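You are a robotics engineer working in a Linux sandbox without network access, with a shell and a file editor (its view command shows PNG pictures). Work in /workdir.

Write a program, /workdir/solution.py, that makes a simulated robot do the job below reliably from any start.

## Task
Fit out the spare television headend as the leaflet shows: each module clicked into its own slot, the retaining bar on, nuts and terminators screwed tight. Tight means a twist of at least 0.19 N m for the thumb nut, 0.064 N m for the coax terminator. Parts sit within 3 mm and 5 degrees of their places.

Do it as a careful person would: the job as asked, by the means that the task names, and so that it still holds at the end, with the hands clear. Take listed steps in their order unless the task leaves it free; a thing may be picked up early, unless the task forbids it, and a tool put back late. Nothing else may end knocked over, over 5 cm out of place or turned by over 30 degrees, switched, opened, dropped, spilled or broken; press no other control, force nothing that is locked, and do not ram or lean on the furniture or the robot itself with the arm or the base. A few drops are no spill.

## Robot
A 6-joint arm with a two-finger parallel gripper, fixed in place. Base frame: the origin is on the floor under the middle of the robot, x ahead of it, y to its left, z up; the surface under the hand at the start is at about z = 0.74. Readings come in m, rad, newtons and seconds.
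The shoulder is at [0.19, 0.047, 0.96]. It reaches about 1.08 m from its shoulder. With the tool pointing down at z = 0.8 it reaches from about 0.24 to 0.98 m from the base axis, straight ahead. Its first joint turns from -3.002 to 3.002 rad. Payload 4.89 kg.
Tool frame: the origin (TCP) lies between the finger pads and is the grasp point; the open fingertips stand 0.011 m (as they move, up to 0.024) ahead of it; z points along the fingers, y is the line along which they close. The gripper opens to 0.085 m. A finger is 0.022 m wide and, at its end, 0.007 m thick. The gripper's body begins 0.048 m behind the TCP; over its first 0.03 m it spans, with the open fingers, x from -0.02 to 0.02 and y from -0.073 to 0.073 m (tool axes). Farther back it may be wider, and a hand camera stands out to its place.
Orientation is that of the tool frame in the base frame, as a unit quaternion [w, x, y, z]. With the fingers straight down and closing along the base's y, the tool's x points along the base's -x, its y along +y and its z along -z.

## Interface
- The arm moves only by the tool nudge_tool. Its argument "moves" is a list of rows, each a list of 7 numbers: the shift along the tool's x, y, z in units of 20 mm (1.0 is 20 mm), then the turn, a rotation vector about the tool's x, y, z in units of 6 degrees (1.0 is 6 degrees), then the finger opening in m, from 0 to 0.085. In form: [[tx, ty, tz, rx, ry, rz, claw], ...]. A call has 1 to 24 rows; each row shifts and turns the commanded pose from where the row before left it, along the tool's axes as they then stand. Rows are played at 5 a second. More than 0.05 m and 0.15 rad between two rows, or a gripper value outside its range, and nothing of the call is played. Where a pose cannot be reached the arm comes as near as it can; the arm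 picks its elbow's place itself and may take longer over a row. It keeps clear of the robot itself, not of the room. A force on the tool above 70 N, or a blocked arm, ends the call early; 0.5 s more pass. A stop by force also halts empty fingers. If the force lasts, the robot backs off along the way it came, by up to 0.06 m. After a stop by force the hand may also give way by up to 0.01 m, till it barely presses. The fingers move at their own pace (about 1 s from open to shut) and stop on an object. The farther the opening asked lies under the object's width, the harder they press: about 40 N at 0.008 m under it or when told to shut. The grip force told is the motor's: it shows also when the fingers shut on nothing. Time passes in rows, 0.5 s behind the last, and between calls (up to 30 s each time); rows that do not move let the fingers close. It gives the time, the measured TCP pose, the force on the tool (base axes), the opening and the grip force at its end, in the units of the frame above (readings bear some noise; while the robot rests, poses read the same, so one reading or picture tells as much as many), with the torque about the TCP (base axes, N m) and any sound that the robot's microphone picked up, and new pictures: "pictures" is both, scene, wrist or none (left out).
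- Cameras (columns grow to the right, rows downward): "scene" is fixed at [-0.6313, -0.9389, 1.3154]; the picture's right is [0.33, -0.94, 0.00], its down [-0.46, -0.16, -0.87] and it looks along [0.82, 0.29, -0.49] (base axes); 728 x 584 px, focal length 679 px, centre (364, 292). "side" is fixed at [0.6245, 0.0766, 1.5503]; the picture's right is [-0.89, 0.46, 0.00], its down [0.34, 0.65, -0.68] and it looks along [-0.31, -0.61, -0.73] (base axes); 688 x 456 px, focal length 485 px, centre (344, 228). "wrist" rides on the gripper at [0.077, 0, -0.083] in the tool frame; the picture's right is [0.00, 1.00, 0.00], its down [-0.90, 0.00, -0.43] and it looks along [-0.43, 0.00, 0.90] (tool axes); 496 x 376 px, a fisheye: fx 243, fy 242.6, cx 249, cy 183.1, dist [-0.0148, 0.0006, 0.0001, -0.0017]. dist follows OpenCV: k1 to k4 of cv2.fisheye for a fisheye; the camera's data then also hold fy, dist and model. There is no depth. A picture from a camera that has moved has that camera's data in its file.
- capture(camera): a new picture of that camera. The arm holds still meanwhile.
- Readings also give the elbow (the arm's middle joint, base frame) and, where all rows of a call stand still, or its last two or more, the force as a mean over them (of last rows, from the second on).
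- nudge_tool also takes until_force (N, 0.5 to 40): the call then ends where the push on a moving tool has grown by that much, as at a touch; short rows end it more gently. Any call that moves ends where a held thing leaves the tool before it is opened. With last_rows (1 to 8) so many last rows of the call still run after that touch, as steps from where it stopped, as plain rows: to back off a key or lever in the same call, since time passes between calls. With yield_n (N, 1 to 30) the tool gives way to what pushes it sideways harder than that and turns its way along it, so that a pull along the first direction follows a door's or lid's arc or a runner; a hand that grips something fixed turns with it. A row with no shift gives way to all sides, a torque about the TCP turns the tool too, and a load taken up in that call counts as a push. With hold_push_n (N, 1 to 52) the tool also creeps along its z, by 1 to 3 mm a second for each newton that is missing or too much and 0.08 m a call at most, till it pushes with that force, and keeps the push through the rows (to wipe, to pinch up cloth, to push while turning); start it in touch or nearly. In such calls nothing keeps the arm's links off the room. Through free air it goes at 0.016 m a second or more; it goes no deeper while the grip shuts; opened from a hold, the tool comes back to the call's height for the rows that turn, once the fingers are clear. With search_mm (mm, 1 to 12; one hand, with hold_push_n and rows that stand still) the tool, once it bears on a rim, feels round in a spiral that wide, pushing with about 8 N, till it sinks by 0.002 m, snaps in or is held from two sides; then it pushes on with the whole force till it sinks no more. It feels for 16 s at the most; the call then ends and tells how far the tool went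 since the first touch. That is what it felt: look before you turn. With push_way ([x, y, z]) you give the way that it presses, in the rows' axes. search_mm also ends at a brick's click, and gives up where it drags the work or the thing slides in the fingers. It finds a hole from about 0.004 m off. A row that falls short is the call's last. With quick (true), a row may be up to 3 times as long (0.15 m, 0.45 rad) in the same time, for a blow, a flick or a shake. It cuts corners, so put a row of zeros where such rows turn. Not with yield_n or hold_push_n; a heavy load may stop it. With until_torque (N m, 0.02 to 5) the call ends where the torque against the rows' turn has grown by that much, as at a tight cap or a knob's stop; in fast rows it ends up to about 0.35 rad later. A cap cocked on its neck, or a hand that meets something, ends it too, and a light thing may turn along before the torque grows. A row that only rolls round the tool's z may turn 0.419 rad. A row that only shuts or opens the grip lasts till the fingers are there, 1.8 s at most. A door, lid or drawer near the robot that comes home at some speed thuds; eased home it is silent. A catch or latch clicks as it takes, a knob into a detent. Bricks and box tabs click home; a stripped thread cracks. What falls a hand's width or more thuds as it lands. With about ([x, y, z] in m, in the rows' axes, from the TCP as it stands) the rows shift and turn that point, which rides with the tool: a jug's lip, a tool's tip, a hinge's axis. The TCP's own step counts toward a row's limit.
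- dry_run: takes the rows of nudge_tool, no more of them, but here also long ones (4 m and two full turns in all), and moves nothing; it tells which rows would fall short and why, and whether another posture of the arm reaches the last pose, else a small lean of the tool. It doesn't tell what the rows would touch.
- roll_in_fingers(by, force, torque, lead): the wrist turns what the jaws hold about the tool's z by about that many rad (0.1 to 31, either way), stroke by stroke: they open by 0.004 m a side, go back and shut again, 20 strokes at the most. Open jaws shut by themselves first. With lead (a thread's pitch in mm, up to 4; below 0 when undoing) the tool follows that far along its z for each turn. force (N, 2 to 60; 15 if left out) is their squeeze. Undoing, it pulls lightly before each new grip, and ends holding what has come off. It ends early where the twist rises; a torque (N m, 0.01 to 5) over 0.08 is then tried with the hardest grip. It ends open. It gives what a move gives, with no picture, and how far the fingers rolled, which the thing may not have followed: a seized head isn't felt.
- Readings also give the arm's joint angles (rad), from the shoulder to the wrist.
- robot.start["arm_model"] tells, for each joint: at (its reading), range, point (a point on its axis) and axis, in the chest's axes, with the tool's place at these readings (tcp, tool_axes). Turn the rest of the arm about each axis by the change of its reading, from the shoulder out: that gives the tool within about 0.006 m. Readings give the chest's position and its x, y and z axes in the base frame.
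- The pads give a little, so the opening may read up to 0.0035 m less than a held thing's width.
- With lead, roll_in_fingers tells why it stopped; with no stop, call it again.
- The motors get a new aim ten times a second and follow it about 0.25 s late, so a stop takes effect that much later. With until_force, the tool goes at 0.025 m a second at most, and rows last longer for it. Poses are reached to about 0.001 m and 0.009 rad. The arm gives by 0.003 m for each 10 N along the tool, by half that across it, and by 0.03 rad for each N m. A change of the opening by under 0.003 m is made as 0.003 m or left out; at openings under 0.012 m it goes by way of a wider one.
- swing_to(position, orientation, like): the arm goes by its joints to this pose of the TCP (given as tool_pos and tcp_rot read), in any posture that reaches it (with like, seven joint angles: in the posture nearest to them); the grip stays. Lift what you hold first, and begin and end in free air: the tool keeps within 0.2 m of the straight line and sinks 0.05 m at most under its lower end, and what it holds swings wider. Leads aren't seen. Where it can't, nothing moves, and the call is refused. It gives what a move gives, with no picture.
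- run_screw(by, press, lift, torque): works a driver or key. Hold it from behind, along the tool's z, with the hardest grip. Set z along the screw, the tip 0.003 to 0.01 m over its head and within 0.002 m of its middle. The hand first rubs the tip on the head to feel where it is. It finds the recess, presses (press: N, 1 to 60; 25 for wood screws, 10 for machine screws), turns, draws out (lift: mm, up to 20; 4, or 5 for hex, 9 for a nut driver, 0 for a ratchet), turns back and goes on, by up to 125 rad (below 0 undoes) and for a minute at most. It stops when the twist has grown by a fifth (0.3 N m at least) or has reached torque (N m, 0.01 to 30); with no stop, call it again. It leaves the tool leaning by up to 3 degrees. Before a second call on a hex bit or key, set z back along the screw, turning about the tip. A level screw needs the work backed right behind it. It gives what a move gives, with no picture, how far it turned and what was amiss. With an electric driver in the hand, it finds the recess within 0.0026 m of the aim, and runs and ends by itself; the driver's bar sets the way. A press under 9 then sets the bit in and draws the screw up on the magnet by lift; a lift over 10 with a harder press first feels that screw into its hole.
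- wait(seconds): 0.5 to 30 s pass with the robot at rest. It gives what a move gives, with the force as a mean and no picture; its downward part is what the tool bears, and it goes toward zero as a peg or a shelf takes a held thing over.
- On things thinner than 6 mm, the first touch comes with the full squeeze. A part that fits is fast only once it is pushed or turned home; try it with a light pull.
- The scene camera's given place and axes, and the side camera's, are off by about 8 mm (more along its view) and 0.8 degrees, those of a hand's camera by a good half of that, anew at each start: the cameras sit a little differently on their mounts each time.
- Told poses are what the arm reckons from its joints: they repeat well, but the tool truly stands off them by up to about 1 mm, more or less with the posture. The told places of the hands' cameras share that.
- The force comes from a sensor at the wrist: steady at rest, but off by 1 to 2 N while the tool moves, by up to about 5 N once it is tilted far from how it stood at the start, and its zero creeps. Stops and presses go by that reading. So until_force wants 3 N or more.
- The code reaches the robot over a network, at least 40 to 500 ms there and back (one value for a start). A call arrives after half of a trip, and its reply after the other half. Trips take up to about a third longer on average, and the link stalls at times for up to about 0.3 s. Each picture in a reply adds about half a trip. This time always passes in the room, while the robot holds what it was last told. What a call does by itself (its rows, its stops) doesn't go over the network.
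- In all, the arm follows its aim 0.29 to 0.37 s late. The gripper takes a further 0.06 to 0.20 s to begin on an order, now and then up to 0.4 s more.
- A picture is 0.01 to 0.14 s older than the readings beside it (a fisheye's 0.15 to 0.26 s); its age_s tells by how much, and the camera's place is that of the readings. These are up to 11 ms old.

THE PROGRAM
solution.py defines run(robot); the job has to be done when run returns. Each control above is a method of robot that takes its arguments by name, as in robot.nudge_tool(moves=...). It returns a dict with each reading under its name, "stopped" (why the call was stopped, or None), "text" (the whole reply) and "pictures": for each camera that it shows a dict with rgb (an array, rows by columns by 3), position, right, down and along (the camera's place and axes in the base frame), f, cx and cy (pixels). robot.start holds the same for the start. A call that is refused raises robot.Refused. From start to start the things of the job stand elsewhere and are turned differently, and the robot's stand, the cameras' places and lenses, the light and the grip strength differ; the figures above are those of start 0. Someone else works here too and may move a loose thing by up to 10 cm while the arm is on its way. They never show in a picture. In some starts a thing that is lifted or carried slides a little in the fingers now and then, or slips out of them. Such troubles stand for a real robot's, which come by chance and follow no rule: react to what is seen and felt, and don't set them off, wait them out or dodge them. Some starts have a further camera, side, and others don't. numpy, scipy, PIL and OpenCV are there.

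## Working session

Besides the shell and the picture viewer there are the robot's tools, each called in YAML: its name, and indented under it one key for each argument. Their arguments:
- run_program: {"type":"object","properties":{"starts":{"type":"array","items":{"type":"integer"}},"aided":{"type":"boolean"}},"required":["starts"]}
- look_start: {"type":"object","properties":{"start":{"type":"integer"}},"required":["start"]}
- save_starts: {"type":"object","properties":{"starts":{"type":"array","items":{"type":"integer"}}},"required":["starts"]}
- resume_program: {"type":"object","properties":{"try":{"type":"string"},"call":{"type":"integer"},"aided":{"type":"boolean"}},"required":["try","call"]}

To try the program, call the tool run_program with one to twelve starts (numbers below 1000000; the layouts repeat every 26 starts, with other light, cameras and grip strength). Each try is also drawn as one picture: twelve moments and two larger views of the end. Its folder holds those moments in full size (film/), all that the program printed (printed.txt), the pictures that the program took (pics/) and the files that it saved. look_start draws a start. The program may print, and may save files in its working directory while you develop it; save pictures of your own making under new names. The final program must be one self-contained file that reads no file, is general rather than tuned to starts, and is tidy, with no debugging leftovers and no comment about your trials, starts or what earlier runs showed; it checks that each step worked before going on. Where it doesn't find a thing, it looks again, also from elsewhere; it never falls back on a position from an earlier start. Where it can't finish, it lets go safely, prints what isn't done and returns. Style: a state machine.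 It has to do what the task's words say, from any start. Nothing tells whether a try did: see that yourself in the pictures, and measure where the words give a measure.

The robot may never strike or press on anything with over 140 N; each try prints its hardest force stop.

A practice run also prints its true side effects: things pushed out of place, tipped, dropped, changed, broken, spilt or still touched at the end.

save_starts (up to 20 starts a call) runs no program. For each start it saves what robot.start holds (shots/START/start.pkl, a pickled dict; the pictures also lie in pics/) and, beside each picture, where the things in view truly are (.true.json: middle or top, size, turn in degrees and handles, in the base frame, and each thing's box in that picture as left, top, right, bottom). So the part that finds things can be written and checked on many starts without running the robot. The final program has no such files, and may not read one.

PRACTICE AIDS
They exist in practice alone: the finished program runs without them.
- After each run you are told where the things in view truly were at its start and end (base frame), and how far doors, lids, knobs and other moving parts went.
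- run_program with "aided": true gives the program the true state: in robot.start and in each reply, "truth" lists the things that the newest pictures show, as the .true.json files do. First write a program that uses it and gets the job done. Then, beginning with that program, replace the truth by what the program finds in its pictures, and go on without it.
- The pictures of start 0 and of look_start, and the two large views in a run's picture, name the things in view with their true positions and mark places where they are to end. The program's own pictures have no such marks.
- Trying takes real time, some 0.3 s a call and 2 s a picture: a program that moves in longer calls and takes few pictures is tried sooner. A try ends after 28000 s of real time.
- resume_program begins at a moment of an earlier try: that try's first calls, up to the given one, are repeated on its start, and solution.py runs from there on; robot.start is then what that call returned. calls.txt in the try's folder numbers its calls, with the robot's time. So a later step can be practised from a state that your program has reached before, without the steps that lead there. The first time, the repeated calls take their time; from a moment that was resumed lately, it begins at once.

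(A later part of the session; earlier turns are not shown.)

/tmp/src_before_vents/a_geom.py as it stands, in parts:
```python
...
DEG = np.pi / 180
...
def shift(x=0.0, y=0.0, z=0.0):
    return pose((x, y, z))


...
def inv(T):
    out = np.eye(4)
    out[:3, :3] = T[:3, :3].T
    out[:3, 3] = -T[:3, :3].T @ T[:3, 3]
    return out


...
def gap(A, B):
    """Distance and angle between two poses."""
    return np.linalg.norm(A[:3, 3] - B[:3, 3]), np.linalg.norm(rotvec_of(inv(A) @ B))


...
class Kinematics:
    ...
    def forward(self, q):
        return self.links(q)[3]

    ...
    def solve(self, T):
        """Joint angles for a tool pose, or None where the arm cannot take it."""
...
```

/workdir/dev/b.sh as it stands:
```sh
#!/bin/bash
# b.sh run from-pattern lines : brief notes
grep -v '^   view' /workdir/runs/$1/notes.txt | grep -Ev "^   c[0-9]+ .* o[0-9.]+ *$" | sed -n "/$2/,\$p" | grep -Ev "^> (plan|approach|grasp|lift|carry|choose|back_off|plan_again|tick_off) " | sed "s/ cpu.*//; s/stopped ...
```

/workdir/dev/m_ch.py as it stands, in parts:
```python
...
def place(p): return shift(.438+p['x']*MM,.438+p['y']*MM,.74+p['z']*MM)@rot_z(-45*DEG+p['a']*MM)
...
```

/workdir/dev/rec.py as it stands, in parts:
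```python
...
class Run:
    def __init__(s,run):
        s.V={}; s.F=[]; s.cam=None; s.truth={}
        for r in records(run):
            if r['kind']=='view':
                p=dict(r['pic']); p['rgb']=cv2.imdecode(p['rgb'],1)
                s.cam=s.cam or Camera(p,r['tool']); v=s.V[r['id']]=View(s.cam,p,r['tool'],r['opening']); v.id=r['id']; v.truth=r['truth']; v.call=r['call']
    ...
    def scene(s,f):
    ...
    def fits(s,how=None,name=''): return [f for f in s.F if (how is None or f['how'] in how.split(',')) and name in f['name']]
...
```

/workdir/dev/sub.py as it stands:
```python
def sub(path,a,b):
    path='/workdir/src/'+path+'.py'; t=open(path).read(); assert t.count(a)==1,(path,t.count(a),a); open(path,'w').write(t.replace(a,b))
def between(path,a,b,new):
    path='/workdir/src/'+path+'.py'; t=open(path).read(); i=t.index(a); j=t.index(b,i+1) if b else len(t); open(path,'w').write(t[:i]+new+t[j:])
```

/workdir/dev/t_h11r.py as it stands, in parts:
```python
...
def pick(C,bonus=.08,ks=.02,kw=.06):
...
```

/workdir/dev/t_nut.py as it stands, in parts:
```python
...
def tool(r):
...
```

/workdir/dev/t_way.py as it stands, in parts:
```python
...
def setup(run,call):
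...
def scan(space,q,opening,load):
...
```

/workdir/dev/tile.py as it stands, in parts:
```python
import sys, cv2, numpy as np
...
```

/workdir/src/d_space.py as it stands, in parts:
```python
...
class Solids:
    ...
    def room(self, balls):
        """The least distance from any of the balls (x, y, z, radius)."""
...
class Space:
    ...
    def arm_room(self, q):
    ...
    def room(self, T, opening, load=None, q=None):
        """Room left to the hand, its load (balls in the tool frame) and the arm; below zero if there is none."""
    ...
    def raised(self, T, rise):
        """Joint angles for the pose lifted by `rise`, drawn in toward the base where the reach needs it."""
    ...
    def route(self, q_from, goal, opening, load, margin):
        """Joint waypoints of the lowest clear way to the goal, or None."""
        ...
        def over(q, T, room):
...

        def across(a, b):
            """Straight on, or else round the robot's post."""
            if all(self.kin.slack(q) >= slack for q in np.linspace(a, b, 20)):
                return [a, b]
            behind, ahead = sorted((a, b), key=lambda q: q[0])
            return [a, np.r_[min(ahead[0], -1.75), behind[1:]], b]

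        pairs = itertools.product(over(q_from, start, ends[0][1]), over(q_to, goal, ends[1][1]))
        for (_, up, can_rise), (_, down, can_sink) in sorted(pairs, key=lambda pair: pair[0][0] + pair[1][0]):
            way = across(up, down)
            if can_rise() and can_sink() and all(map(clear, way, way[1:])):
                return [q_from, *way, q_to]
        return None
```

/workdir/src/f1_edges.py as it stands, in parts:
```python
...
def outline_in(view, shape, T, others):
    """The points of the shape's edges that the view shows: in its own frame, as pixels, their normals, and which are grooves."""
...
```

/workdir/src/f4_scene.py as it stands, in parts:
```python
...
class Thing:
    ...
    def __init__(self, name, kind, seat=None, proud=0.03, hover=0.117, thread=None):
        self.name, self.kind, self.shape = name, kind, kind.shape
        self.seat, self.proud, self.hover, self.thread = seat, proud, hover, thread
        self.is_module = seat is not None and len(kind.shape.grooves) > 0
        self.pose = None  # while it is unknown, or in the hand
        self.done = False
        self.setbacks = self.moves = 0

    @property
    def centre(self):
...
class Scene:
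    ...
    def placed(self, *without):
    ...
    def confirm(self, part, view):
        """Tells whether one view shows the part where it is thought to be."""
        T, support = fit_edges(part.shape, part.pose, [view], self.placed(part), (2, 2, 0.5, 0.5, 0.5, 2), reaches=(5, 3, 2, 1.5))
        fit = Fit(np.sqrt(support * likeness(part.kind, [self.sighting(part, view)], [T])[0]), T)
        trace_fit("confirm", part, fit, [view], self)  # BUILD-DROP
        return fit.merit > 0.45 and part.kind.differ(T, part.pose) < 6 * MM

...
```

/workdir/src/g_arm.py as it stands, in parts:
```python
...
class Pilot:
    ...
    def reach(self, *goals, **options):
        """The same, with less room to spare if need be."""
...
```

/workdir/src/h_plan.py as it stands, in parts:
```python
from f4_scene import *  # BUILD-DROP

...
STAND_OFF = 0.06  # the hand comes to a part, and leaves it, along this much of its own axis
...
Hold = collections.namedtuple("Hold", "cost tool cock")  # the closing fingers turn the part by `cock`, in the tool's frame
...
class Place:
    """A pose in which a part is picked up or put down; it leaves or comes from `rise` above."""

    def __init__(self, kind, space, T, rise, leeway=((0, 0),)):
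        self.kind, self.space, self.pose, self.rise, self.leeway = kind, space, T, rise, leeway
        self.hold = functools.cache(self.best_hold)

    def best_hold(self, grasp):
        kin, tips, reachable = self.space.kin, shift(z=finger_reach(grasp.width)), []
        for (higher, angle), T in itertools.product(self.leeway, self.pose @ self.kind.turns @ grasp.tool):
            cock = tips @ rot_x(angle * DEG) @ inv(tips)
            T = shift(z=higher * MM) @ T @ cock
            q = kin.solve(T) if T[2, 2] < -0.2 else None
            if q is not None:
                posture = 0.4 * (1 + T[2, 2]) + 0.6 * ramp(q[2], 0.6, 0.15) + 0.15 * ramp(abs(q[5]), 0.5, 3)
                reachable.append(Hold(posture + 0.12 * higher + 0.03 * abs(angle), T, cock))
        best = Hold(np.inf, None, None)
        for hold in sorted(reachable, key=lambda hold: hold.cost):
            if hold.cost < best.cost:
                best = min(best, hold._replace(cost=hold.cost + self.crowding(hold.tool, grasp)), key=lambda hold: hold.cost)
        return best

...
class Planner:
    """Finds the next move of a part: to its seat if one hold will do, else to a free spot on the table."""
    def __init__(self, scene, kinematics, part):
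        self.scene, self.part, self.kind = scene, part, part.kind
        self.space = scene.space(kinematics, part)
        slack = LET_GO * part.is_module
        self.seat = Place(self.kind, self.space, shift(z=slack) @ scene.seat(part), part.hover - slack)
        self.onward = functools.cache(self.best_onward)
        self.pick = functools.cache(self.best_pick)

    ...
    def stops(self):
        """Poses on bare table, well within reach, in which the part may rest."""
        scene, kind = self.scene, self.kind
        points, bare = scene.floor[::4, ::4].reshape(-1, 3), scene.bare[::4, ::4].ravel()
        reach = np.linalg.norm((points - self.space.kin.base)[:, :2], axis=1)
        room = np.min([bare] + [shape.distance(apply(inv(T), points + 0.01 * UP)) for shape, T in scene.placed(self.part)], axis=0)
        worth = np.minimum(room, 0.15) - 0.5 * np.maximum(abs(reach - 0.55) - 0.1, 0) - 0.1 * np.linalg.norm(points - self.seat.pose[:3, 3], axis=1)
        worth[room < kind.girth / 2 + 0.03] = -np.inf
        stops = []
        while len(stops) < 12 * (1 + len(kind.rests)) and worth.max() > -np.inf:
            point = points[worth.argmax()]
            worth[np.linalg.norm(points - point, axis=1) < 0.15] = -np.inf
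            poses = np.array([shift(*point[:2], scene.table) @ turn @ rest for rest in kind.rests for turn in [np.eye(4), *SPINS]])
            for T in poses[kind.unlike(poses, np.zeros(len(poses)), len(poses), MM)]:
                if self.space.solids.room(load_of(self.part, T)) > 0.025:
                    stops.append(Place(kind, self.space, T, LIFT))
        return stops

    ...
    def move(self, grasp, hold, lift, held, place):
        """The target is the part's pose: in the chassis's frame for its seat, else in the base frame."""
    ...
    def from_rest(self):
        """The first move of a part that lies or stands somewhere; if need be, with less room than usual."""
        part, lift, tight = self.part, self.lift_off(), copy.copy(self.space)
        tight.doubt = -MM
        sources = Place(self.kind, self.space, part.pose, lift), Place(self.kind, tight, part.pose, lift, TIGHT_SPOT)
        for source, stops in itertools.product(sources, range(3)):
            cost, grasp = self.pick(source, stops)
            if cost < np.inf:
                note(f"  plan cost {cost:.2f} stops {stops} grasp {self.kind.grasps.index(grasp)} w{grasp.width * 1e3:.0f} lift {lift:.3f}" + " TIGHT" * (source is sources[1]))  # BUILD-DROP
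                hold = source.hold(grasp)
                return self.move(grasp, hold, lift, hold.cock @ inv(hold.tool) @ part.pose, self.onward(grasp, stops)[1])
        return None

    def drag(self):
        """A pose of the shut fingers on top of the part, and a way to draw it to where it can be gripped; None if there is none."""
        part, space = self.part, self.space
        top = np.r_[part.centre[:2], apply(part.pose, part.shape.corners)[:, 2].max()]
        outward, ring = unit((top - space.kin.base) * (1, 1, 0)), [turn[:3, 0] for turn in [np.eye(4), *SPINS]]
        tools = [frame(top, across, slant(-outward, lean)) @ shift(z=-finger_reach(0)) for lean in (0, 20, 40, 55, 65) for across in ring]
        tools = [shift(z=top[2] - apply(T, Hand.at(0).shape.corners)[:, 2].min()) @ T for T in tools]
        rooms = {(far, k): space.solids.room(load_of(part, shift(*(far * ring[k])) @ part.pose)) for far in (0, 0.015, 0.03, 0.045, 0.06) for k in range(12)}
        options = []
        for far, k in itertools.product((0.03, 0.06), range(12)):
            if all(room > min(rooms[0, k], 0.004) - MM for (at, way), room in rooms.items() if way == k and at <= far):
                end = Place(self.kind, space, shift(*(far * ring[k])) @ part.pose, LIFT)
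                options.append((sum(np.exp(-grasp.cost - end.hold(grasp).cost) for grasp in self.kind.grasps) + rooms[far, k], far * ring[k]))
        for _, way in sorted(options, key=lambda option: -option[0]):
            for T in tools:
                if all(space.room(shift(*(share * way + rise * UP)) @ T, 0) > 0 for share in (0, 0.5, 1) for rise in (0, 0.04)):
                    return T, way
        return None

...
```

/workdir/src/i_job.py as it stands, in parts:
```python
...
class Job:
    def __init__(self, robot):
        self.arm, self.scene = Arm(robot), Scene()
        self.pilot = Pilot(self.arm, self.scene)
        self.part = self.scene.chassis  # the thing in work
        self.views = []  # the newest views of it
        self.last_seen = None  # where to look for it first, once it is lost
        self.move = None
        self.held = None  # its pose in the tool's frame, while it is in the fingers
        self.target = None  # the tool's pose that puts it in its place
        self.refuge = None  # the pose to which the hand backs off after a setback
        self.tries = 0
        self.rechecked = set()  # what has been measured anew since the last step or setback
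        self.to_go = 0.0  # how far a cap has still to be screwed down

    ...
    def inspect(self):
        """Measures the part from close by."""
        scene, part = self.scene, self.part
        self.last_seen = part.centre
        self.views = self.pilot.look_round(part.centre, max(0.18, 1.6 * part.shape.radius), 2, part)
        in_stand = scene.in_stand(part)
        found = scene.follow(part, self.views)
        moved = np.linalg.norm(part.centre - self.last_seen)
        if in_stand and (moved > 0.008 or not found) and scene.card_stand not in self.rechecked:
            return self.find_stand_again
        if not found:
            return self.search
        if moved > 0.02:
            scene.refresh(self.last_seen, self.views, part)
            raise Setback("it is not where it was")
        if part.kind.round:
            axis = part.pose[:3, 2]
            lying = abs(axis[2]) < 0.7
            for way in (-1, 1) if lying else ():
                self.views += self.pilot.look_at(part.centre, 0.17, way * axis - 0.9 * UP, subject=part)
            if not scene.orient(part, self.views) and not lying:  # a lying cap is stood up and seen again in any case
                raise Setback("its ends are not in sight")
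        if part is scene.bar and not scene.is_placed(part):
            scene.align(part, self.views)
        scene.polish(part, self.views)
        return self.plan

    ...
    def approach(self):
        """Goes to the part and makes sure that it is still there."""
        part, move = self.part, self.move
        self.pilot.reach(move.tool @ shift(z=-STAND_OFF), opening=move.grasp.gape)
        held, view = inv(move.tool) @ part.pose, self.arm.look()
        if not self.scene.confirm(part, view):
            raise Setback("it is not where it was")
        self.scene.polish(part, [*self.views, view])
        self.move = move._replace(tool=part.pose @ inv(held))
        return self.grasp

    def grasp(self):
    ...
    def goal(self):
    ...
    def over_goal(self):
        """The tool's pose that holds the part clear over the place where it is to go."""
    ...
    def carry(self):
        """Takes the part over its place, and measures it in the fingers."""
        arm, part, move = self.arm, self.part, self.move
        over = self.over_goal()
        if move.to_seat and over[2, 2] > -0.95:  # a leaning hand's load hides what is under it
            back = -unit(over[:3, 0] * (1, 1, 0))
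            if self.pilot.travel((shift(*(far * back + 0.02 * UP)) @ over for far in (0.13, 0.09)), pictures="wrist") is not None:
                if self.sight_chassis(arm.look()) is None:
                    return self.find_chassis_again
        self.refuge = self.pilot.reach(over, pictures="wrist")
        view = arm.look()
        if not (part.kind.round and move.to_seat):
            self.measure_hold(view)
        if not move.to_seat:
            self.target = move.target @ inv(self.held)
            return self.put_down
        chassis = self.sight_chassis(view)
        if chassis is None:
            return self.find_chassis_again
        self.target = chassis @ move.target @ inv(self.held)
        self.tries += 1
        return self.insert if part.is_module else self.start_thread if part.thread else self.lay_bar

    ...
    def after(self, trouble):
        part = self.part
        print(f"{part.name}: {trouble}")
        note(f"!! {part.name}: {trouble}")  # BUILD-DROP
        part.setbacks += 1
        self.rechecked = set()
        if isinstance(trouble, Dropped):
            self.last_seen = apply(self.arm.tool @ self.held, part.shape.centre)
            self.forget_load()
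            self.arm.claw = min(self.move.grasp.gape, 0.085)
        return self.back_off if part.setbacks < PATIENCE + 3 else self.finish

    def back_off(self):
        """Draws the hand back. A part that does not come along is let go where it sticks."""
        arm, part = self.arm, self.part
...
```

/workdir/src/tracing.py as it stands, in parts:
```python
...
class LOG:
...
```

```bash
cd /workdir/dev; cat > t_way2.py <<'EOF'
from t_way import *
R,kin,sc,t,vs=setup('023_start106',183); print(t.name,len(sc.clutter))
mv=Planner(sc,kin,t).from_rest()
space=sc.space(kin); q0=kin.solve(vs[-1].tool); scan(space,q0,mv.grasp.gape,None); g=mv.tool@shift(z=-STAND_OFF); scan(space,kin.solve(g),mv.grasp.gape,None)
print(space.route(q0,g,mv.grasp.gape,None,0.003))
for x in sc.things:
    if x.pose is not None: print(x.name,x.centre.round(3))
for s,T in sc.clutter: print('clutter',s.high,T[:3,3])
EOF
OMP_NUM_THREADS=1 python t_way2.py; sed -n '/^class Kinematics/,$p' ../src/a_geom.py
```

```text
blank filler 4
  at [ 0.741 -0.262  0.829] z [-0.01 -0.04 -1.  ] q[-0.54  0.73  1.4   2.15  1.61  1.04] hand 39 load 0 arm 48 slack 1.33
    0.025 [39 42 45 48 48 48 48 48 48] q[-0.54  0.73  1.4   2.15  1.61  1.04] hand 39 load 0 arm 48 slack 1.33
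    0.05 [39 45 48 48 48 48 48 48 48] q[-0.54  0.73  1.4   2.15  1.61  1.04] hand 39 load 0 arm 48 slack 1.33
    0.08 [39 48 48 48 48 48 48 48 48] q[-0.54  0.73  1.4   2.15  1.61  1.04] hand 39 load 0 arm 48 slack 1.33
    0.11 [39 48 48 48 48 48 48 48 48] q[-0.54  0.73  1.4   2.15  1.61  1.04] hand 39 load 0 arm 48 slack 1.33
    0.15 [39 48 48 48 48 48 48 48 48] q[-0.54  0.73  1.4   2.15  1.61  1.04] hand 39 load 0 arm 48 slack 1.33
    0.2 [39 48 48 48 48 48 48 48 48] q[-0.54  0.73  1.4   2.15  1.61  1.04] hand 39 load 0 arm 48 slack 1.33
    0.27 [39 48 48 48 48 48 48 48 48] q[-0.54  0.73  1.4   2.15  1.61  1.04] hand 39 load 0 arm 48 slack 1.33
  at [ 0.794 -0.181  0.811] z [-0.24 -0.66 -0.72] q[-0.2   0.96  1.16  1.97  2.33 -1.36] hand 46 load 0 arm 4 slack 1.56
    0.025 [4 4 4 4 4 4 4 4 4] q[-0.2   0.94  1.16  1.95  2.33 -1.36] hand 48 load 0 arm 4 slack 1.54
    0.05 [4 4 4 4 4 4 4 4 4] q[-0.2   0.96  1.16  1.97  2.33 -1.36] hand 46 load 0 arm 4 slack 1.56
    0.08 [4 4 4 4 4 4 4 4 4] q[-0.2   0.92  1.15  1.92  2.33 -1.36] hand 48 load 0 arm 4 slack 1.52
    0.11 [4 4 4 4 4 4 4 4 4] q[-0.2   0.93  1.14  1.92  2.33 -1.36] hand 48 load 0 arm 4 slack 1.53
    0.15 [4 4 4 4 4 4 4 4 4] q[-0.2   0.86  1.09  1.8   2.33 -1.36] hand 48 load 0 arm 4 slack 1.46
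    0.2 [4 4 4 4 4 4 4 4 4] q[-0.2   0.84  1.04  1.73  2.33 -1.36] hand 48 load 0 arm 4 slack 1.44
    0.27 [4 4 4 4 4 4 4 4 4] q[-0.2   0.96  1.16  1.97  2.33 -1.36] hand 46 load 0 arm 4 slack 1.56
None
chassis [ 0.404 -0.615  0.8  ]
card stand [ 0.667 -0.424  0.758]
module stand [ 0.243 -0.874  0.759]
leaflet [ 0.607 -0.964  0.872]
power module [ 0.499 -0.517  0.805]
orange card [ 0.473 -0.543  0.805]
blue card [ 0.454 -0.562  0.805]
white card [ 0.436 -0.58   0.805]
green card [ 0.417 -0.598  0.805]
purple card [ 0.399 -0.617  0.805]
yellow card [ 0.381 -0.635  0.805]
blank filler [ 0.748 -0.264  0.753]
fan module [ 0.01  -0.761  0.759]
retaining bar [ 0.558 -0.699  0.747]
left thumb nut [ 0.246 -0.61   0.749]
right thumb nut [ 0.508 -0.86   0.749]
front terminator [ 0.351 -0.908  0.748]
rear terminator [ 0.094 -0.919  0.748]
clutter [0.025 0.043 0.13 ] [ 0.532 -1.147  0.741]
clutter [0.04 0.04 0.13] [ 0.357 -1.247  0.741]
clutter [0.052 0.108 0.13 ] [ 0.76  -0.875  0.741]
clutter [0.075 0.107 0.13 ] [ 1.029 -0.502  0.741]
class Kinematics:
    """Closed-form model of the arm, in the elbow-up, wrist-down posture."""

    POST = np.array([(-2.3, 1.0), (-2.09, 0.8), (-1.97, 0.65), (-1.9, 0.5), (-1.865, 0.35), (-1.84, 0), (-1.5, -0.18),
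                     (-1.0, -0.6), (0.2, -0.6), (0.6, -0.3), (1.2, -0.22), (1.95, 0.05), (2.1, 0.2), (2.12, 2)])

    def __init__(self, start):
        model = start["arm_model"]
        points = np.array(model["point"]) + start["chest position"]
        tcp = np.array(model["tcp"]) + start["chest position"]
        side = np.array(model["axis"][1])
        tool_z = np.array(model["axis"][6])

        def in_plane(v):
            return np.linalg.norm(v - side * (v @ side))

        self.base = points[0]
        self.upper = in_plane(points[3] - points[1])
        self.fore = in_plane(points[4] - points[3])
        self.offset = (points[5] - points[0]) @ side
        self.wrist = -(tcp - points[5]) @ np.array(model["axis"][5])
        self.hand = (tcp - points[5]) @ tool_z
        self.limits = np.delete(np.array(model["range"]), 2, axis=0)

    def links(self, q):
        """Frames of the shoulder, the elbow, the wrist's first joint and the tool."""
        shoulder = shift(*self.base) @ rot_z(q[0]) @ rot_y(q[1])
        elbow = shoulder @ shift(z=self.upper) @ rot_y(q[2])
        wrist = elbow @ shift(z=self.fore) @ rot_y(-q[3])
        tool = (wrist @ shift(self.wrist, self.offset) @ rot_x(np.pi / 2 - q[4]) @ DOWN
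                @ rot_z(q[5]) @ shift(z=self.hand))
        return shoulder, elbow, wrist, tool

    def forward(self, q):
        return self.links(q)[3]

    def slack(self, q):
        """By how much the second joint lies over the least that keeps the arm off the robot's post."""
        return q[1] - np.interp(q[0], *self.POST.T)

    def solve(self, T):
        """Joint angles for a tool pose, or None where the arm cannot take it."""
        z = T[:3, 2]
        centre = T[:3, 3] - self.hand * z - self.base
        radius = np.hypot(centre[0], centre[1])
        if radius < self.offset + 0.08:
            return None
        q0 = wrap(np.arctan2(centre[1], centre[0]) - np.arcsin(self.offset / radius))
        out = np.array([np.cos(q0), np.sin(q0), 0.0])
        side = np.array([-out[1], out[0], 0.0])
        q4 = np.arccos(np.clip(z @ side, -1, 1))
        pitch = np.arctan2(-z @ out, -z[2])
        ahead = np.cos(pitch) * out - np.sin(pitch) * UP
        q5 = np.arctan2(T[:3, 1] @ ahead, -T[:3, 0] @ ahead)
        joint = centre - self.wrist * ahead
        r, h = joint @ out, joint[2]
        cos_elbow = (r * r + h * h - self.upper ** 2 - self.fore ** 2) / (2 * self.upper * self.fore)
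        if abs(cos_elbow) > 1:
            return None
        q2 = np.arccos(cos_elbow)
        q1 = np.arctan2(r, h) - np.arctan2(self.fore * np.sin(q2), self.upper + self.fore * cos_elbow)
        q = np.array([q0, q1, q2, q1 + q2 - pitch, q4, q5])
        margin = np.array([0.05, 0.05, 0.15, 0.05, 0.05, 0.06])
        inside = np.all(q > self.limits[:, 0] + margin) and np.all(q < self.limits[:, 1] - margin)
        return q if inside and 0.4 < q4 < np.pi - 0.4 and self.slack(q) > 0 else None
```

```bash
cd /workdir/dev; cat >> t_way2.py <<'EOF'
q1=space.raised(g,0.1); qa=space.raised(vs[-1].tool,0.1)
print([int(1e3*space.room(kin.forward(q),mv.grasp.gape,None,q)) for q in np.linspace(qa,q1,21)])
for q4 in (1.57,1.9,2.1,2.2,2.33,2.5,2.7):
  print(q4,[int(1e3*space.arm_room(np.r_[q1[:4],q4,q5])) for q5 in np.linspace(-3,3,21)])
EOF
OMP_NUM_THREADS=1 python t_way2.py | tail -9; cat ../runs/02[0-3]_*/notes.txt | grep "plan cost" | awk '{k=$5; c[k]++; if($3>m[k])m[k]=$3; s[k]+=$3} END{for(k in c)print k,c[k],s[k]/c[k],m[k]}'; cat ../runs/02[0-3]_*/notes.txt | grep "^!!" | sed 's/.*: //' | sort | uniq -c | sort -rn
```

```text
clutter [0.075 0.107 0.13 ] [ 1.029 -0.502  0.741]
[48, 48, 48, 48, 48, 48, 48, 48, 48, 48, 41, 31, 22, 14, 8, 2, 0, -2, -1, 0, 4]
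1.57 [48, 48, 48, 48, 48, 48, 48, 48, 48, 48, 48, 48, 48, 48, 48, 48, 48, 48, 48, 48, 48]
1.9 [48, 48, 48, 48, 48, 45, 34, 29, 32, 42, 48, 48, 48, 48, 48, 48, 48, 48, 48, 48, 48]
2.1 [48, 48, 48, 48, 45, 28, 15, 8, 10, 20, 36, 48, 48, 48, 48, 48, 48, 48, 48, 48, 48]
2.2 [47, 47, 47, 47, 38, 20, 6, -1, 0, 9, 25, 43, 47, 47, 47, 47, 47, 47, 47, 47, 47]
2.33 [39, 39, 36, 37, 31, 12, -3, -13, -14, -5, 10, 29, 38, 36, 39, 39, 39, 39, 39, 39, 39]
2.5 [29, 25, 20, 19, 23, 5, -13, -26, -31, -24, -8, 10, 22, 19, 21, 27, 29, 29, 29, 29, 29]
2.7 [19, 12, 5, 2, 4, 3, -16, -35, -46, -44, -30, -11, 8, 3, 2, 6, 14, 19, 19, 19, 19]
0 595 0.541328 2.39
1 162 1.61562 2.54
2 40 2.793 3.42
     30 it slipped out of the fingers
     28 the fingers met something
     24 it did not go into its slot
     19 there is no clear way
     19 it is not in sight
     15 it is not where it was
     15 it is caught on something
     12 the hand could not get at it
     11 the fingers did not close on it
      8 it has swung in the fingers
      3 it did not go over the studs
      2 its ends are not in sight
      1 its thread did not catch
      1 it has been taken anew many times
```

```bash
cd /workdir/dev; grep -n "Place(" ../src/*.py | cut -c1-170; python - <<'EOF'
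from sub import *
sub('d_space','''        pairs = itertools.product(over(q_from, start, ends[0][1]), over(q_to, goal, ends[1][1]))
        for (_, up, can_rise), (_, down, can_sink) in sorted(pairs, key=lambda pair: pair[0][0] + pair[1][0]):
            way = across(up, down)
            if can_rise() and can_sink() and all(map(clear, way, way[1:])):
                return [q_from, *way, q_to]
        return None
''','''        def squared(q):
            """With the hand square to its joint, its camera cannot meet the forearm, however it rolls."""
            return np.r_[q[:4], np.pi / 2, q[5]]

        pairs = itertools.product(over(q_from, start, ends[0][1]), over(q_to, goal, ends[1][1]))
        pairs = sorted(pairs, key=lambda pair: pair[0][0] + pair[1][0])
        for detour, ((_, up, can_rise), (_, down, can_sink)) in itertools.product((False, True), pairs):
            way = [up, *across(squared(up), squared(down)), down] if detour else across(up, down)
            if can_rise() and can_sink() and all(map(clear, way, way[1:])):
                return [q_from, *way, q_to]
        return None
''')
sub('h_plan','''    def __init__(self, kind, space, T, rise, leeway=((0, 0),)):
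        self.kind, self.space, self.pose, self.rise, self.leeway = kind, space, T, rise, leeway
''','''    def __init__(self, part, space, T, rise, leeway=((0, 0),)):
        self.kind, self.failed = part.kind, part.failed
        self.space, self.pose, self.rise, self.leeway = space, T, rise, leeway
''')
sub('h_plan','''                reachable.append(Hold(posture + 0.12 * higher + 0.03 * abs(angle), T, cock))
''','''                failures = sum(np.all(np.less(gap(T, tried), (0.02, 8 * DEG))) for tried in self.failed)
                reachable.append(Hold(posture + 0.12 * higher + 0.03 * abs(angle) + 0.6 * failures, T, cock))
''')
sub('h_plan','self.seat = Place(self.kind, ','self.seat = Place(part, ')
sub('h_plan','stops.append(Place(kind, ','stops.append(Place(self.part, ')
sub('h_plan','Place(self.kind, self.space, part.pose, lift), Place(self.kind, tight,','Place(part, self.space, part.pose, lift), Place(part, tight,')
sub('h_plan','end = Place(self.kind, space,','end = Place(part, space,')
sub('h_plan','''            cost, grasp = self.pick(source, stops)
            if cost < np.inf:
''','''            cost, grasp = self.pick(source, stops)
            if cost < 2.5 + 2.5 * stops + (source is sources[1]):
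''')
sub('f4_scene','''        self.setbacks = self.moves = 0
''','''        self.setbacks = self.moves = 0
        self.failed = []  # the tool's poses in which it could not be picked up or put down
''')
sub('f4_scene','''        """Tells whether one view shows the part where it is thought to be."""
''','''        """Tells whether one view shows the part where it is thought to be, or else hides that place."""
        if len(outline_in(view, part.shape, part.pose, self.placed(part))[0]) < 15:
            return True
''')
sub('i_job','''        self.refuge = None  # the pose to which''','''        self.attempt = None  # the tool's pose for picking it up or putting it down, while that is being tried
        self.refuge = None  # the pose to which''')
sub('i_job','''        part, move = self.part, self.move
        self.pilot.reach(move.tool @ shift(z=-STAND_OFF), opening=move.grasp.gape)
''','''        part, move = self.part, self.move
        self.attempt = move.tool
        self.pilot.reach(move.tool @ shift(z=-STAND_OFF), opening=move.grasp.gape)
''')
sub('i_job','''        over = self.over_goal()
        if move.to_seat and over''','''        over, self.attempt = self.over_goal(), self.goal() @ inv(self.held)
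        if move.to_seat and over''')
sub('i_job','''        self.last_seen = part.centre
        self.views = self.pilot''','''        self.last_seen, self.attempt = part.centre, None
        self.views = self.pilot''')
sub('i_job','''            self.arm.claw = min(self.move.grasp.gape, 0.085)
''','''            self.arm.claw = min(self.move.grasp.gape, 0.085)
        elif self.attempt is not None:
            part.failed.append(self.attempt)
        self.attempt = None
''')
EOF
cat ../runs/02[0-3]_*/notes.txt | grep "plan cost" | sort -k3 -n -r | awk '$5==0' | head -5; cat ../runs/02[0-3]_*/notes.txt | grep TIGHT | sort | uniq -c | head; OMP_NUM_THREADS=1 python t_way2.py | sed -n 18,24p | cut -c1-250
cat > t_c1.py <<'EOF'
from rec import *
import glob
LOG.on=False
for run in sys.argv[1:]:
    R=Run(run)
    out=[]
    for f in R.fits('confirm'):
        sc,t,vs=R.scene(f); out.append((len(outline_in(vs[0],t.shape,t.pose,sc.placed(t))[0]),round(f['merit'],2)))
    print(run,sorted(out)[:9])
EOF
OMP_NUM_THREADS=1 python t_c1.py 023_start103 023_start108 023_start113 023_start107 | sed 's/np.float64//g'
```

```text
../src/h_plan.py:66:        self.seat = Place(self.kind, self.space, shift(z=slack) @ scene.seat(part), part.hover - slack)
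../src/h_plan.py:86:                    stops.append(Place(kind, self.space, T, LIFT))
../src/h_plan.py:120:        sources = Place(self.kind, self.space, part.pose, lift), Place(self.kind, tight, part.pose, lift, TIGHT_SPOT)
../src/h_plan.py:140:                end = Place(self.kind, space, shift(*(far * ring[k])) @ part.pose, LIFT)
  plan cost 2.39 stops 0 grasp 29 w12 lift 0.095 TIGHT
  plan cost 2.30 stops 0 grasp 63 w12 lift 0.110 TIGHT
  plan cost 2.18 stops 0 grasp 63 w12 lift 0.115 TIGHT
  plan cost 2.15 stops 0 grasp 63 w12 lift 0.110 TIGHT
  plan cost 2.14 stops 0 grasp 29 w12 lift 0.110 TIGHT
      1   plan cost 0.34 stops 0 grasp 34 w36 lift 0.050 TIGHT
      1   plan cost 0.35 stops 0 grasp 34 w36 lift 0.050 TIGHT
      1   plan cost 1.04 stops 0 grasp 51 w36 lift 0.025 TIGHT
      1   plan cost 1.35 stops 0 grasp 10 w15 lift 0.025 TIGHT
      1   plan cost 1.42 stops 0 grasp 29 w12 lift 0.115 TIGHT
      1   plan cost 1.45 stops 0 grasp 29 w12 lift 0.115 TIGHT
      1   plan cost 1.51 stops 0 grasp 63 w12 lift 0.120 TIGHT
      1   plan cost 1.60 stops 0 grasp 29 w12 lift 0.115 TIGHT
      1   plan cost 1.65 stops 0 grasp 29 w12 lift 0.115 TIGHT
      1   plan cost 1.66 stops 0 grasp 29 w12 lift 0.110 TIGHT
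[array([-0.539,  0.729,  1.402,  2.145,  1.61 ,  1.043]), array([-0.539,  0.729,  1.402,  2.145,  1.61 ,  1.043]), array([-0.539,  0.729,  1.402,  2.145,  1.571,  1.043]), array([-0.198,  0.926,  1.154,  1.93 ,  1.571, -1.355]), array([-0.198,  0.926
chassis [ 0.404 -0.615  0.8  ]
card stand [ 0.667 -0.424  0.758]
module stand [ 0.243 -0.874  0.759]
leaflet [ 0.607 -0.964  0.872]
power module [ 0.499 -0.517  0.805]
orange card [ 0.473 -0.543  0.805]
023_start103 [(0, np.float32(0.0)), (0, np.float32(0.0)), (0, np.float32(0.0)), (0, np.float32(0.0)), (0, np.float32(0.0)), (43, np.float32(0.69)), (45, np.float32(0.8)), (45, np.float32(0.8)), (46, np.float32(0.82))]
023_start108 [(34, np.float32(0.85)), (45, np.float32(0.87)), (46, np.float32(0.8)), (46, np.float32(0.87)), (46, np.float32(0.89)), (68, np.float32(0.8)), (68, np.float32(0.89)), (68, np.float32(0.89)), (176, np.float32(0.73))]
023_start113 [(34, np.float32(0.94)), (45, np.float32(0.79)), (45, np.float32(0.81)), (46, np.float32(0.77)), (46, np.float32(0.87)), (46, np.float32(0.88)), (68, np.float32(0.87)), (68, np.float32(0.88)), (185, np.float32(0.6))]
023_start107 [(45, np.float32(0.79)), (46, np.float32(0.78)), (46, np.float32(0.82)), (46, np.float32(0.9)), (68, np.float32(0.81)), (68, np.float32(0.87)), (68, np.float32(0.89)), (176, np.float32(0.71)), (177, np.float32(0.71))]
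```

```bash
cd /workdir/dev; W=175 ./b.sh 023_start112 '^> inspect blank' 75; grep -h "guides at" ../runs/023_*/notes.txt | sort | uniq -c; grep -h holes ../runs/023_*/notes.txt | tr '\n' ';'
```

```text
> inspect blank filler t552
  follow blank filler 0.77 at[-182,-228,10] tilt89 moved 1.6 TRUE[-0.3,1.6,0.4]
  level blank filler 1.00 at[-181,-228,12] tilt89 moved 0.0 TRUE[-0.4,2.0,-1.6]
  plan cost 0.99 stops 0 grasp 51 w36 lift 0.025
  confirm blank filler 0.64 at[-180,-229,11] tilt89 moved 3.0 TRUE[1.2,3.4,-0.4]
  level blank filler 1.00 at[-181,-228,12] tilt89 moved 0.0 TRUE[-0.4,2.0,-1.6]
   c178 p[394.0,504.5,769.1] d[-0.7,-0.2,0.2] F[-2.6,-0.3,1.7] o0.0544 {uf6}  
   c180 p[393.6,504.3,794.4] d[-1.1,-0.4,0.5] F[-3.3,-0.7,1.1] o0.036 {uf15}  
  sight chassis 0.87 at[1,0,59] tilt0 moved 1.1 TRUE[0.1,2.4,-1.6]
  held blank filler 0.95 at[56,-2,182] tilt5 slid[-5.4,-0.1,0.9][0.1,5.2,-0.1] TRUE[0.1,-0.2,1.4]
  sight chassis 0.96 at[1,0,59] tilt0 moved 1.3 TRUE[0.1,2.7,-1.6]
> insert blank filler t592
   c185 p[683.1,278.8,948.4] d[0.5,-0.2,-0.5] F[-1.0,-1.2,1.3] o0.036 {uf6}  
   c186 p[682.2,278.8,936.2] d[-0.4,-0.2,9.3] F[-0.8,-0.3,2.5] o0.036 {uf13} STOP 
   c187 p[683.1,276.9,944.2] d[0.5,-0.1,-0.7] F[-1.7,-1.4,1.2] o0.036 {uf10}  
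   c188 p[682.5,276.8,936.3] d[-0.1,-0.2,9.4] F[-0.9,-0.2,2.2] o0.036 {uf13} STOP 
   c189 p[682.8,281.0,944.8] d[0.2,0.0,-0.1] F[-1.4,-0.7,0.9] o0.036 {uf10}  
   c190 p[682.6,281.2,936.1] d[0.0,0.2,9.2] F[-0.6,-0.3,2.3] o0.036 {uf13} STOP 
   c191 p[685.2,279.2,944.8] d[0.6,0.2,-0.1] F[-1.4,-0.6,1.2] o0.036 {uf10}  
   c192 p[684.9,279.0,936.2] d[0.3,0.0,9.3] F[-1.1,-0.2,2.3] o0.036 {uf13} STOP 
   c193 p[680.9,279.4,944.8] d[0.3,0.4,-0.1] F[-1.5,-1.0,0.5] o0.036 {uf10}  
   c194 p[680.3,279.3,935.9] d[-0.3,0.3,9.0] F[-1.3,-0.8,2.0] o0.036 {uf13} STOP 
   c195 p[683.0,275.0,944.8] d[0.4,0.0,-0.1] F[-1.3,-0.5,0.7] o0.036 {uf10}  
   c196 p[682.8,274.9,936.5] d[0.2,-0.1,9.6] F[-1.3,-0.9,1.9] o0.036 {uf13} STOP 
   c197 p[683.2,283.1,944.2] d[0.6,0.1,-0.7] F[-1.7,-1.1,0.6] o0.036 {uf10}  
   c198 p[683.2,283.4,925.9] d[0.6,0.4,-1.0] F[-1.2,1.4,1.9] o0.036 {uf13}  
  guides at (-4, 0)
   c199 p[683.7,280.8,904.4] d[1.1,-0.6,35.5] F[-0.9,-4.2,-4.6] o0.036 {uf20} STOP 
!! blank filler: it did not go into its slot
   c200 p[682.7,280.6,934.8] d[-0.6,1.3,3.8] F[-1.6,-1.2,1.3] o0.036 {uf15}  
   c201 p[683.4,279.1,960.6] d[0.5,1.3,3.0] F[-1.9,-1.2,1.2] o0.036 {uf15}  
   c202 p[683.0,278.6,982.9] d[0.5,2.1,3.2] F[-1.5,-1.8,1.3] o0.036 {uf15}  
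  from hand cost 0.16 stops 0 swing 0
  sight chassis 0.91 at[1,0,59] tilt0 moved 0.8 TRUE[-0.1,2.3,-1.6]
  held blank filler 0.81 at[54,-2,188] tilt3 slid[-1.1,0.0,-0.4][-0.0,3.0,0.1] TRUE[0.6,0.1,1.1]
  sight chassis 0.96 at[0,0,59] tilt0 moved 0.7 TRUE[-0.0,2.1,-1.6]
> insert blank filler t649
   c206 p[682.9,281.7,950.5] d[0.2,1.0,1.3] F[-1.1,-1.2,0.7] o0.036 {uf6}  
   c207 p[682.8,281.1,936.8] d[0.1,0.4,9.6] F[-1.5,-0.4,2.1] o0.036 {uf13} STOP 
   c208 p[683.3,278.9,945.0] d[0.6,0.2,-0.2] F[-1.0,-0.7,0.5] o0.036 {uf10}  
   c209 p[683.3,278.6,936.8] d[0.6,-0.1,9.6] F[-1.3,-0.5,2.6] o0.036 {uf13} STOP 
   c210 p[682.4,283.1,944.9] d[-0.3,0.4,-0.3] F[-1.2,-0.8,0.5] o0.036 {uf10}  
   c211 p[682.0,282.9,936.7] d[-0.7,0.2,9.5] F[-1.8,-0.5,2.2] o0.036 {uf13} STOP 
   c212 p[685.4,281.0,944.7] d[0.7,0.3,-0.5] F[-1.7,-0.8,0.4] o0.036 {uf10}  
   c213 p[684.9,281.1,936.8] d[0.2,0.4,9.6] F[-0.6,-0.4,2.2] o0.036 {uf13} STOP 
   c214 p[681.0,281.1,944.5] d[0.3,0.4,-0.7] F[-1.4,-0.9,0.4] o0.036 {uf10}  
   c215 p[680.9,281.2,936.5] d[0.2,0.5,9.3] F[-1.2,-0.4,2.4] o0.036 {uf13} STOP 
   c216 p[682.5,276.9,944.7] d[-0.2,0.2,-0.5] F[-0.9,-1.2,0.4] o0.036 {uf10}  
   c217 p[682.3,276.1,937.2] d[-0.4,-0.6,10.0] F[-0.7,0.2,2.8] o0.036 {uf13} STOP 
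   c218 p[683.2,285.4,944.7] d[0.5,0.7,-0.5] F[-1.9,-1.3,0.1] o0.036 {uf10}  
   c219 p[682.6,285.6,927.7] d[-0.1,0.9,0.5] F[-0.8,1.2,2.0] o0.036 {uf13}  
  guides at (-4, 0)
   c220 p[683.4,281.9,908.2] d[0.7,-1.2,39.0] F[-0.7,-3.8,-0.1] o0.036 {uf20} STOP 
!! blank filler: it did not go into its slot
   c221 p[683.2,281.8,908.7] d[0.1,0.6,-26.2] F[-1.3,-4.1,3.2] o0.036 {uf15} STOP 
> inspect blank filler t693
  follow blank filler 0.69 at[57,-1,111] tilt1 moved 2.2 TRUE[-0.2,2.3,0.5]
  find blank filler 0.47 at[159,-186,166] tilt53 moved 304.8 TRUE[184.9,104.6,-54.4]
  polish blank filler 1.00 at[57,-1,111] tilt1 moved 0.0 TRUE[-0.2,2.3,0.4]
  plan cost 0.10 stops 0 grasp 0 w36 lift 0.050
  confirm blank filler 0.62 at[56,-1,111] tilt1 moved 1.4 TRUE[0.1,1.5,0.4]
  polish blank filler 1.00 at[57,-1,111] tilt1 moved 0.0 TRUE[-0.2,2.2,0.2]
   c231 p[684.2,292.8,904.9] d[0.1,0.2,-0.2] F[-0.2,0.2,0.9] o0.0541 {uf6}  
   c233 p[684.6,292.7,954.5] d[0.5,0.1,-0.6] F[-0.2,-0.3,0.0] o0.036 {uf15}  
  held blank filler 0.65 at[56,-2,185] tilt1 slid[-1.7,0.0,0.3][-0.0,0.9,-0.0] TRUE[-0.3,1.5,0.1]
  sight chassis 0.92 at[0,0,59] tilt0 moved 0.3 TRUE[-0.3,1.6,-1.6]
> insert blank filler t728
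   c236 p[682.4,289.8,944.0] d[-0.4,-0.2,-0.3] F[-0.2,-0.2,0.4] o0.036 {uf6}  
   c237 p[682.6,289.7,921.5] d[-0.2,-0.3,-0.8] F[-0.2,0.0,0.5] o0.036 {uf13}  
  guides at (0, 0)
   c238 p[682.7,290.0,867.8] d[-0.1,0.0,3.5] F[-1.5,1.9,11.3] o0.036 {uf20}  
> press blank filler t746
   c243 p[682.8,291.5,883.3] d[0.2,0.1,21.8] F[-2.2,-0.1,3.7] o0.0 {uf25} STOP {'heard': 'snap'}
  press -0.2 snap
> inspect fan module t754
      2   guides at (-4, 0)
    106   guides at (0, 0)
  holes 0.93 0.4;  holes 1.05 -0.4;  holes 2.75 12.4;  holes 2.17 0.1;  holes 0.99 0.8;  holes 2.01 -0.4;  holes 1.70 -0.0;  holes 0.56 -0.5;  holes 1.82 -0.4;  holes 2.04 0.3;  holes 1.67 -7.1;
```

```bash
cd /workdir/dev; grep -h -B2 -A2 -E "holes (2.75|1.67)" ../runs/023_*/notes.txt | cut -c1-130; cd ..; python dev/build.py dev
```

```text
   view 79
  follow retaining bar 0.84 at[205,191,6] tilt2 moved 0.9 TRUE[-8.9,-9.7,1.4] cpu130
  holes 2.75 12.4
  level retaining bar 1.00 at[217,193,7] tilt0 moved 0.0 TRUE[-1.6,-0.0,0.4] cpu130
> plan retaining bar t840 w1163
--
   view 66
  follow retaining bar 0.92 at[-144,-218,5] tilt3 moved 2.1 TRUE[3.4,-4.6,1.2] cpu102
  holes 1.67 -7.1
  level retaining bar 1.00 at[-138,-215,7] tilt0 moved 0.0 TRUE[-0.1,1.7,-0.7] cpu103
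> plan retaining bar t790 w1073
2358 lines
```

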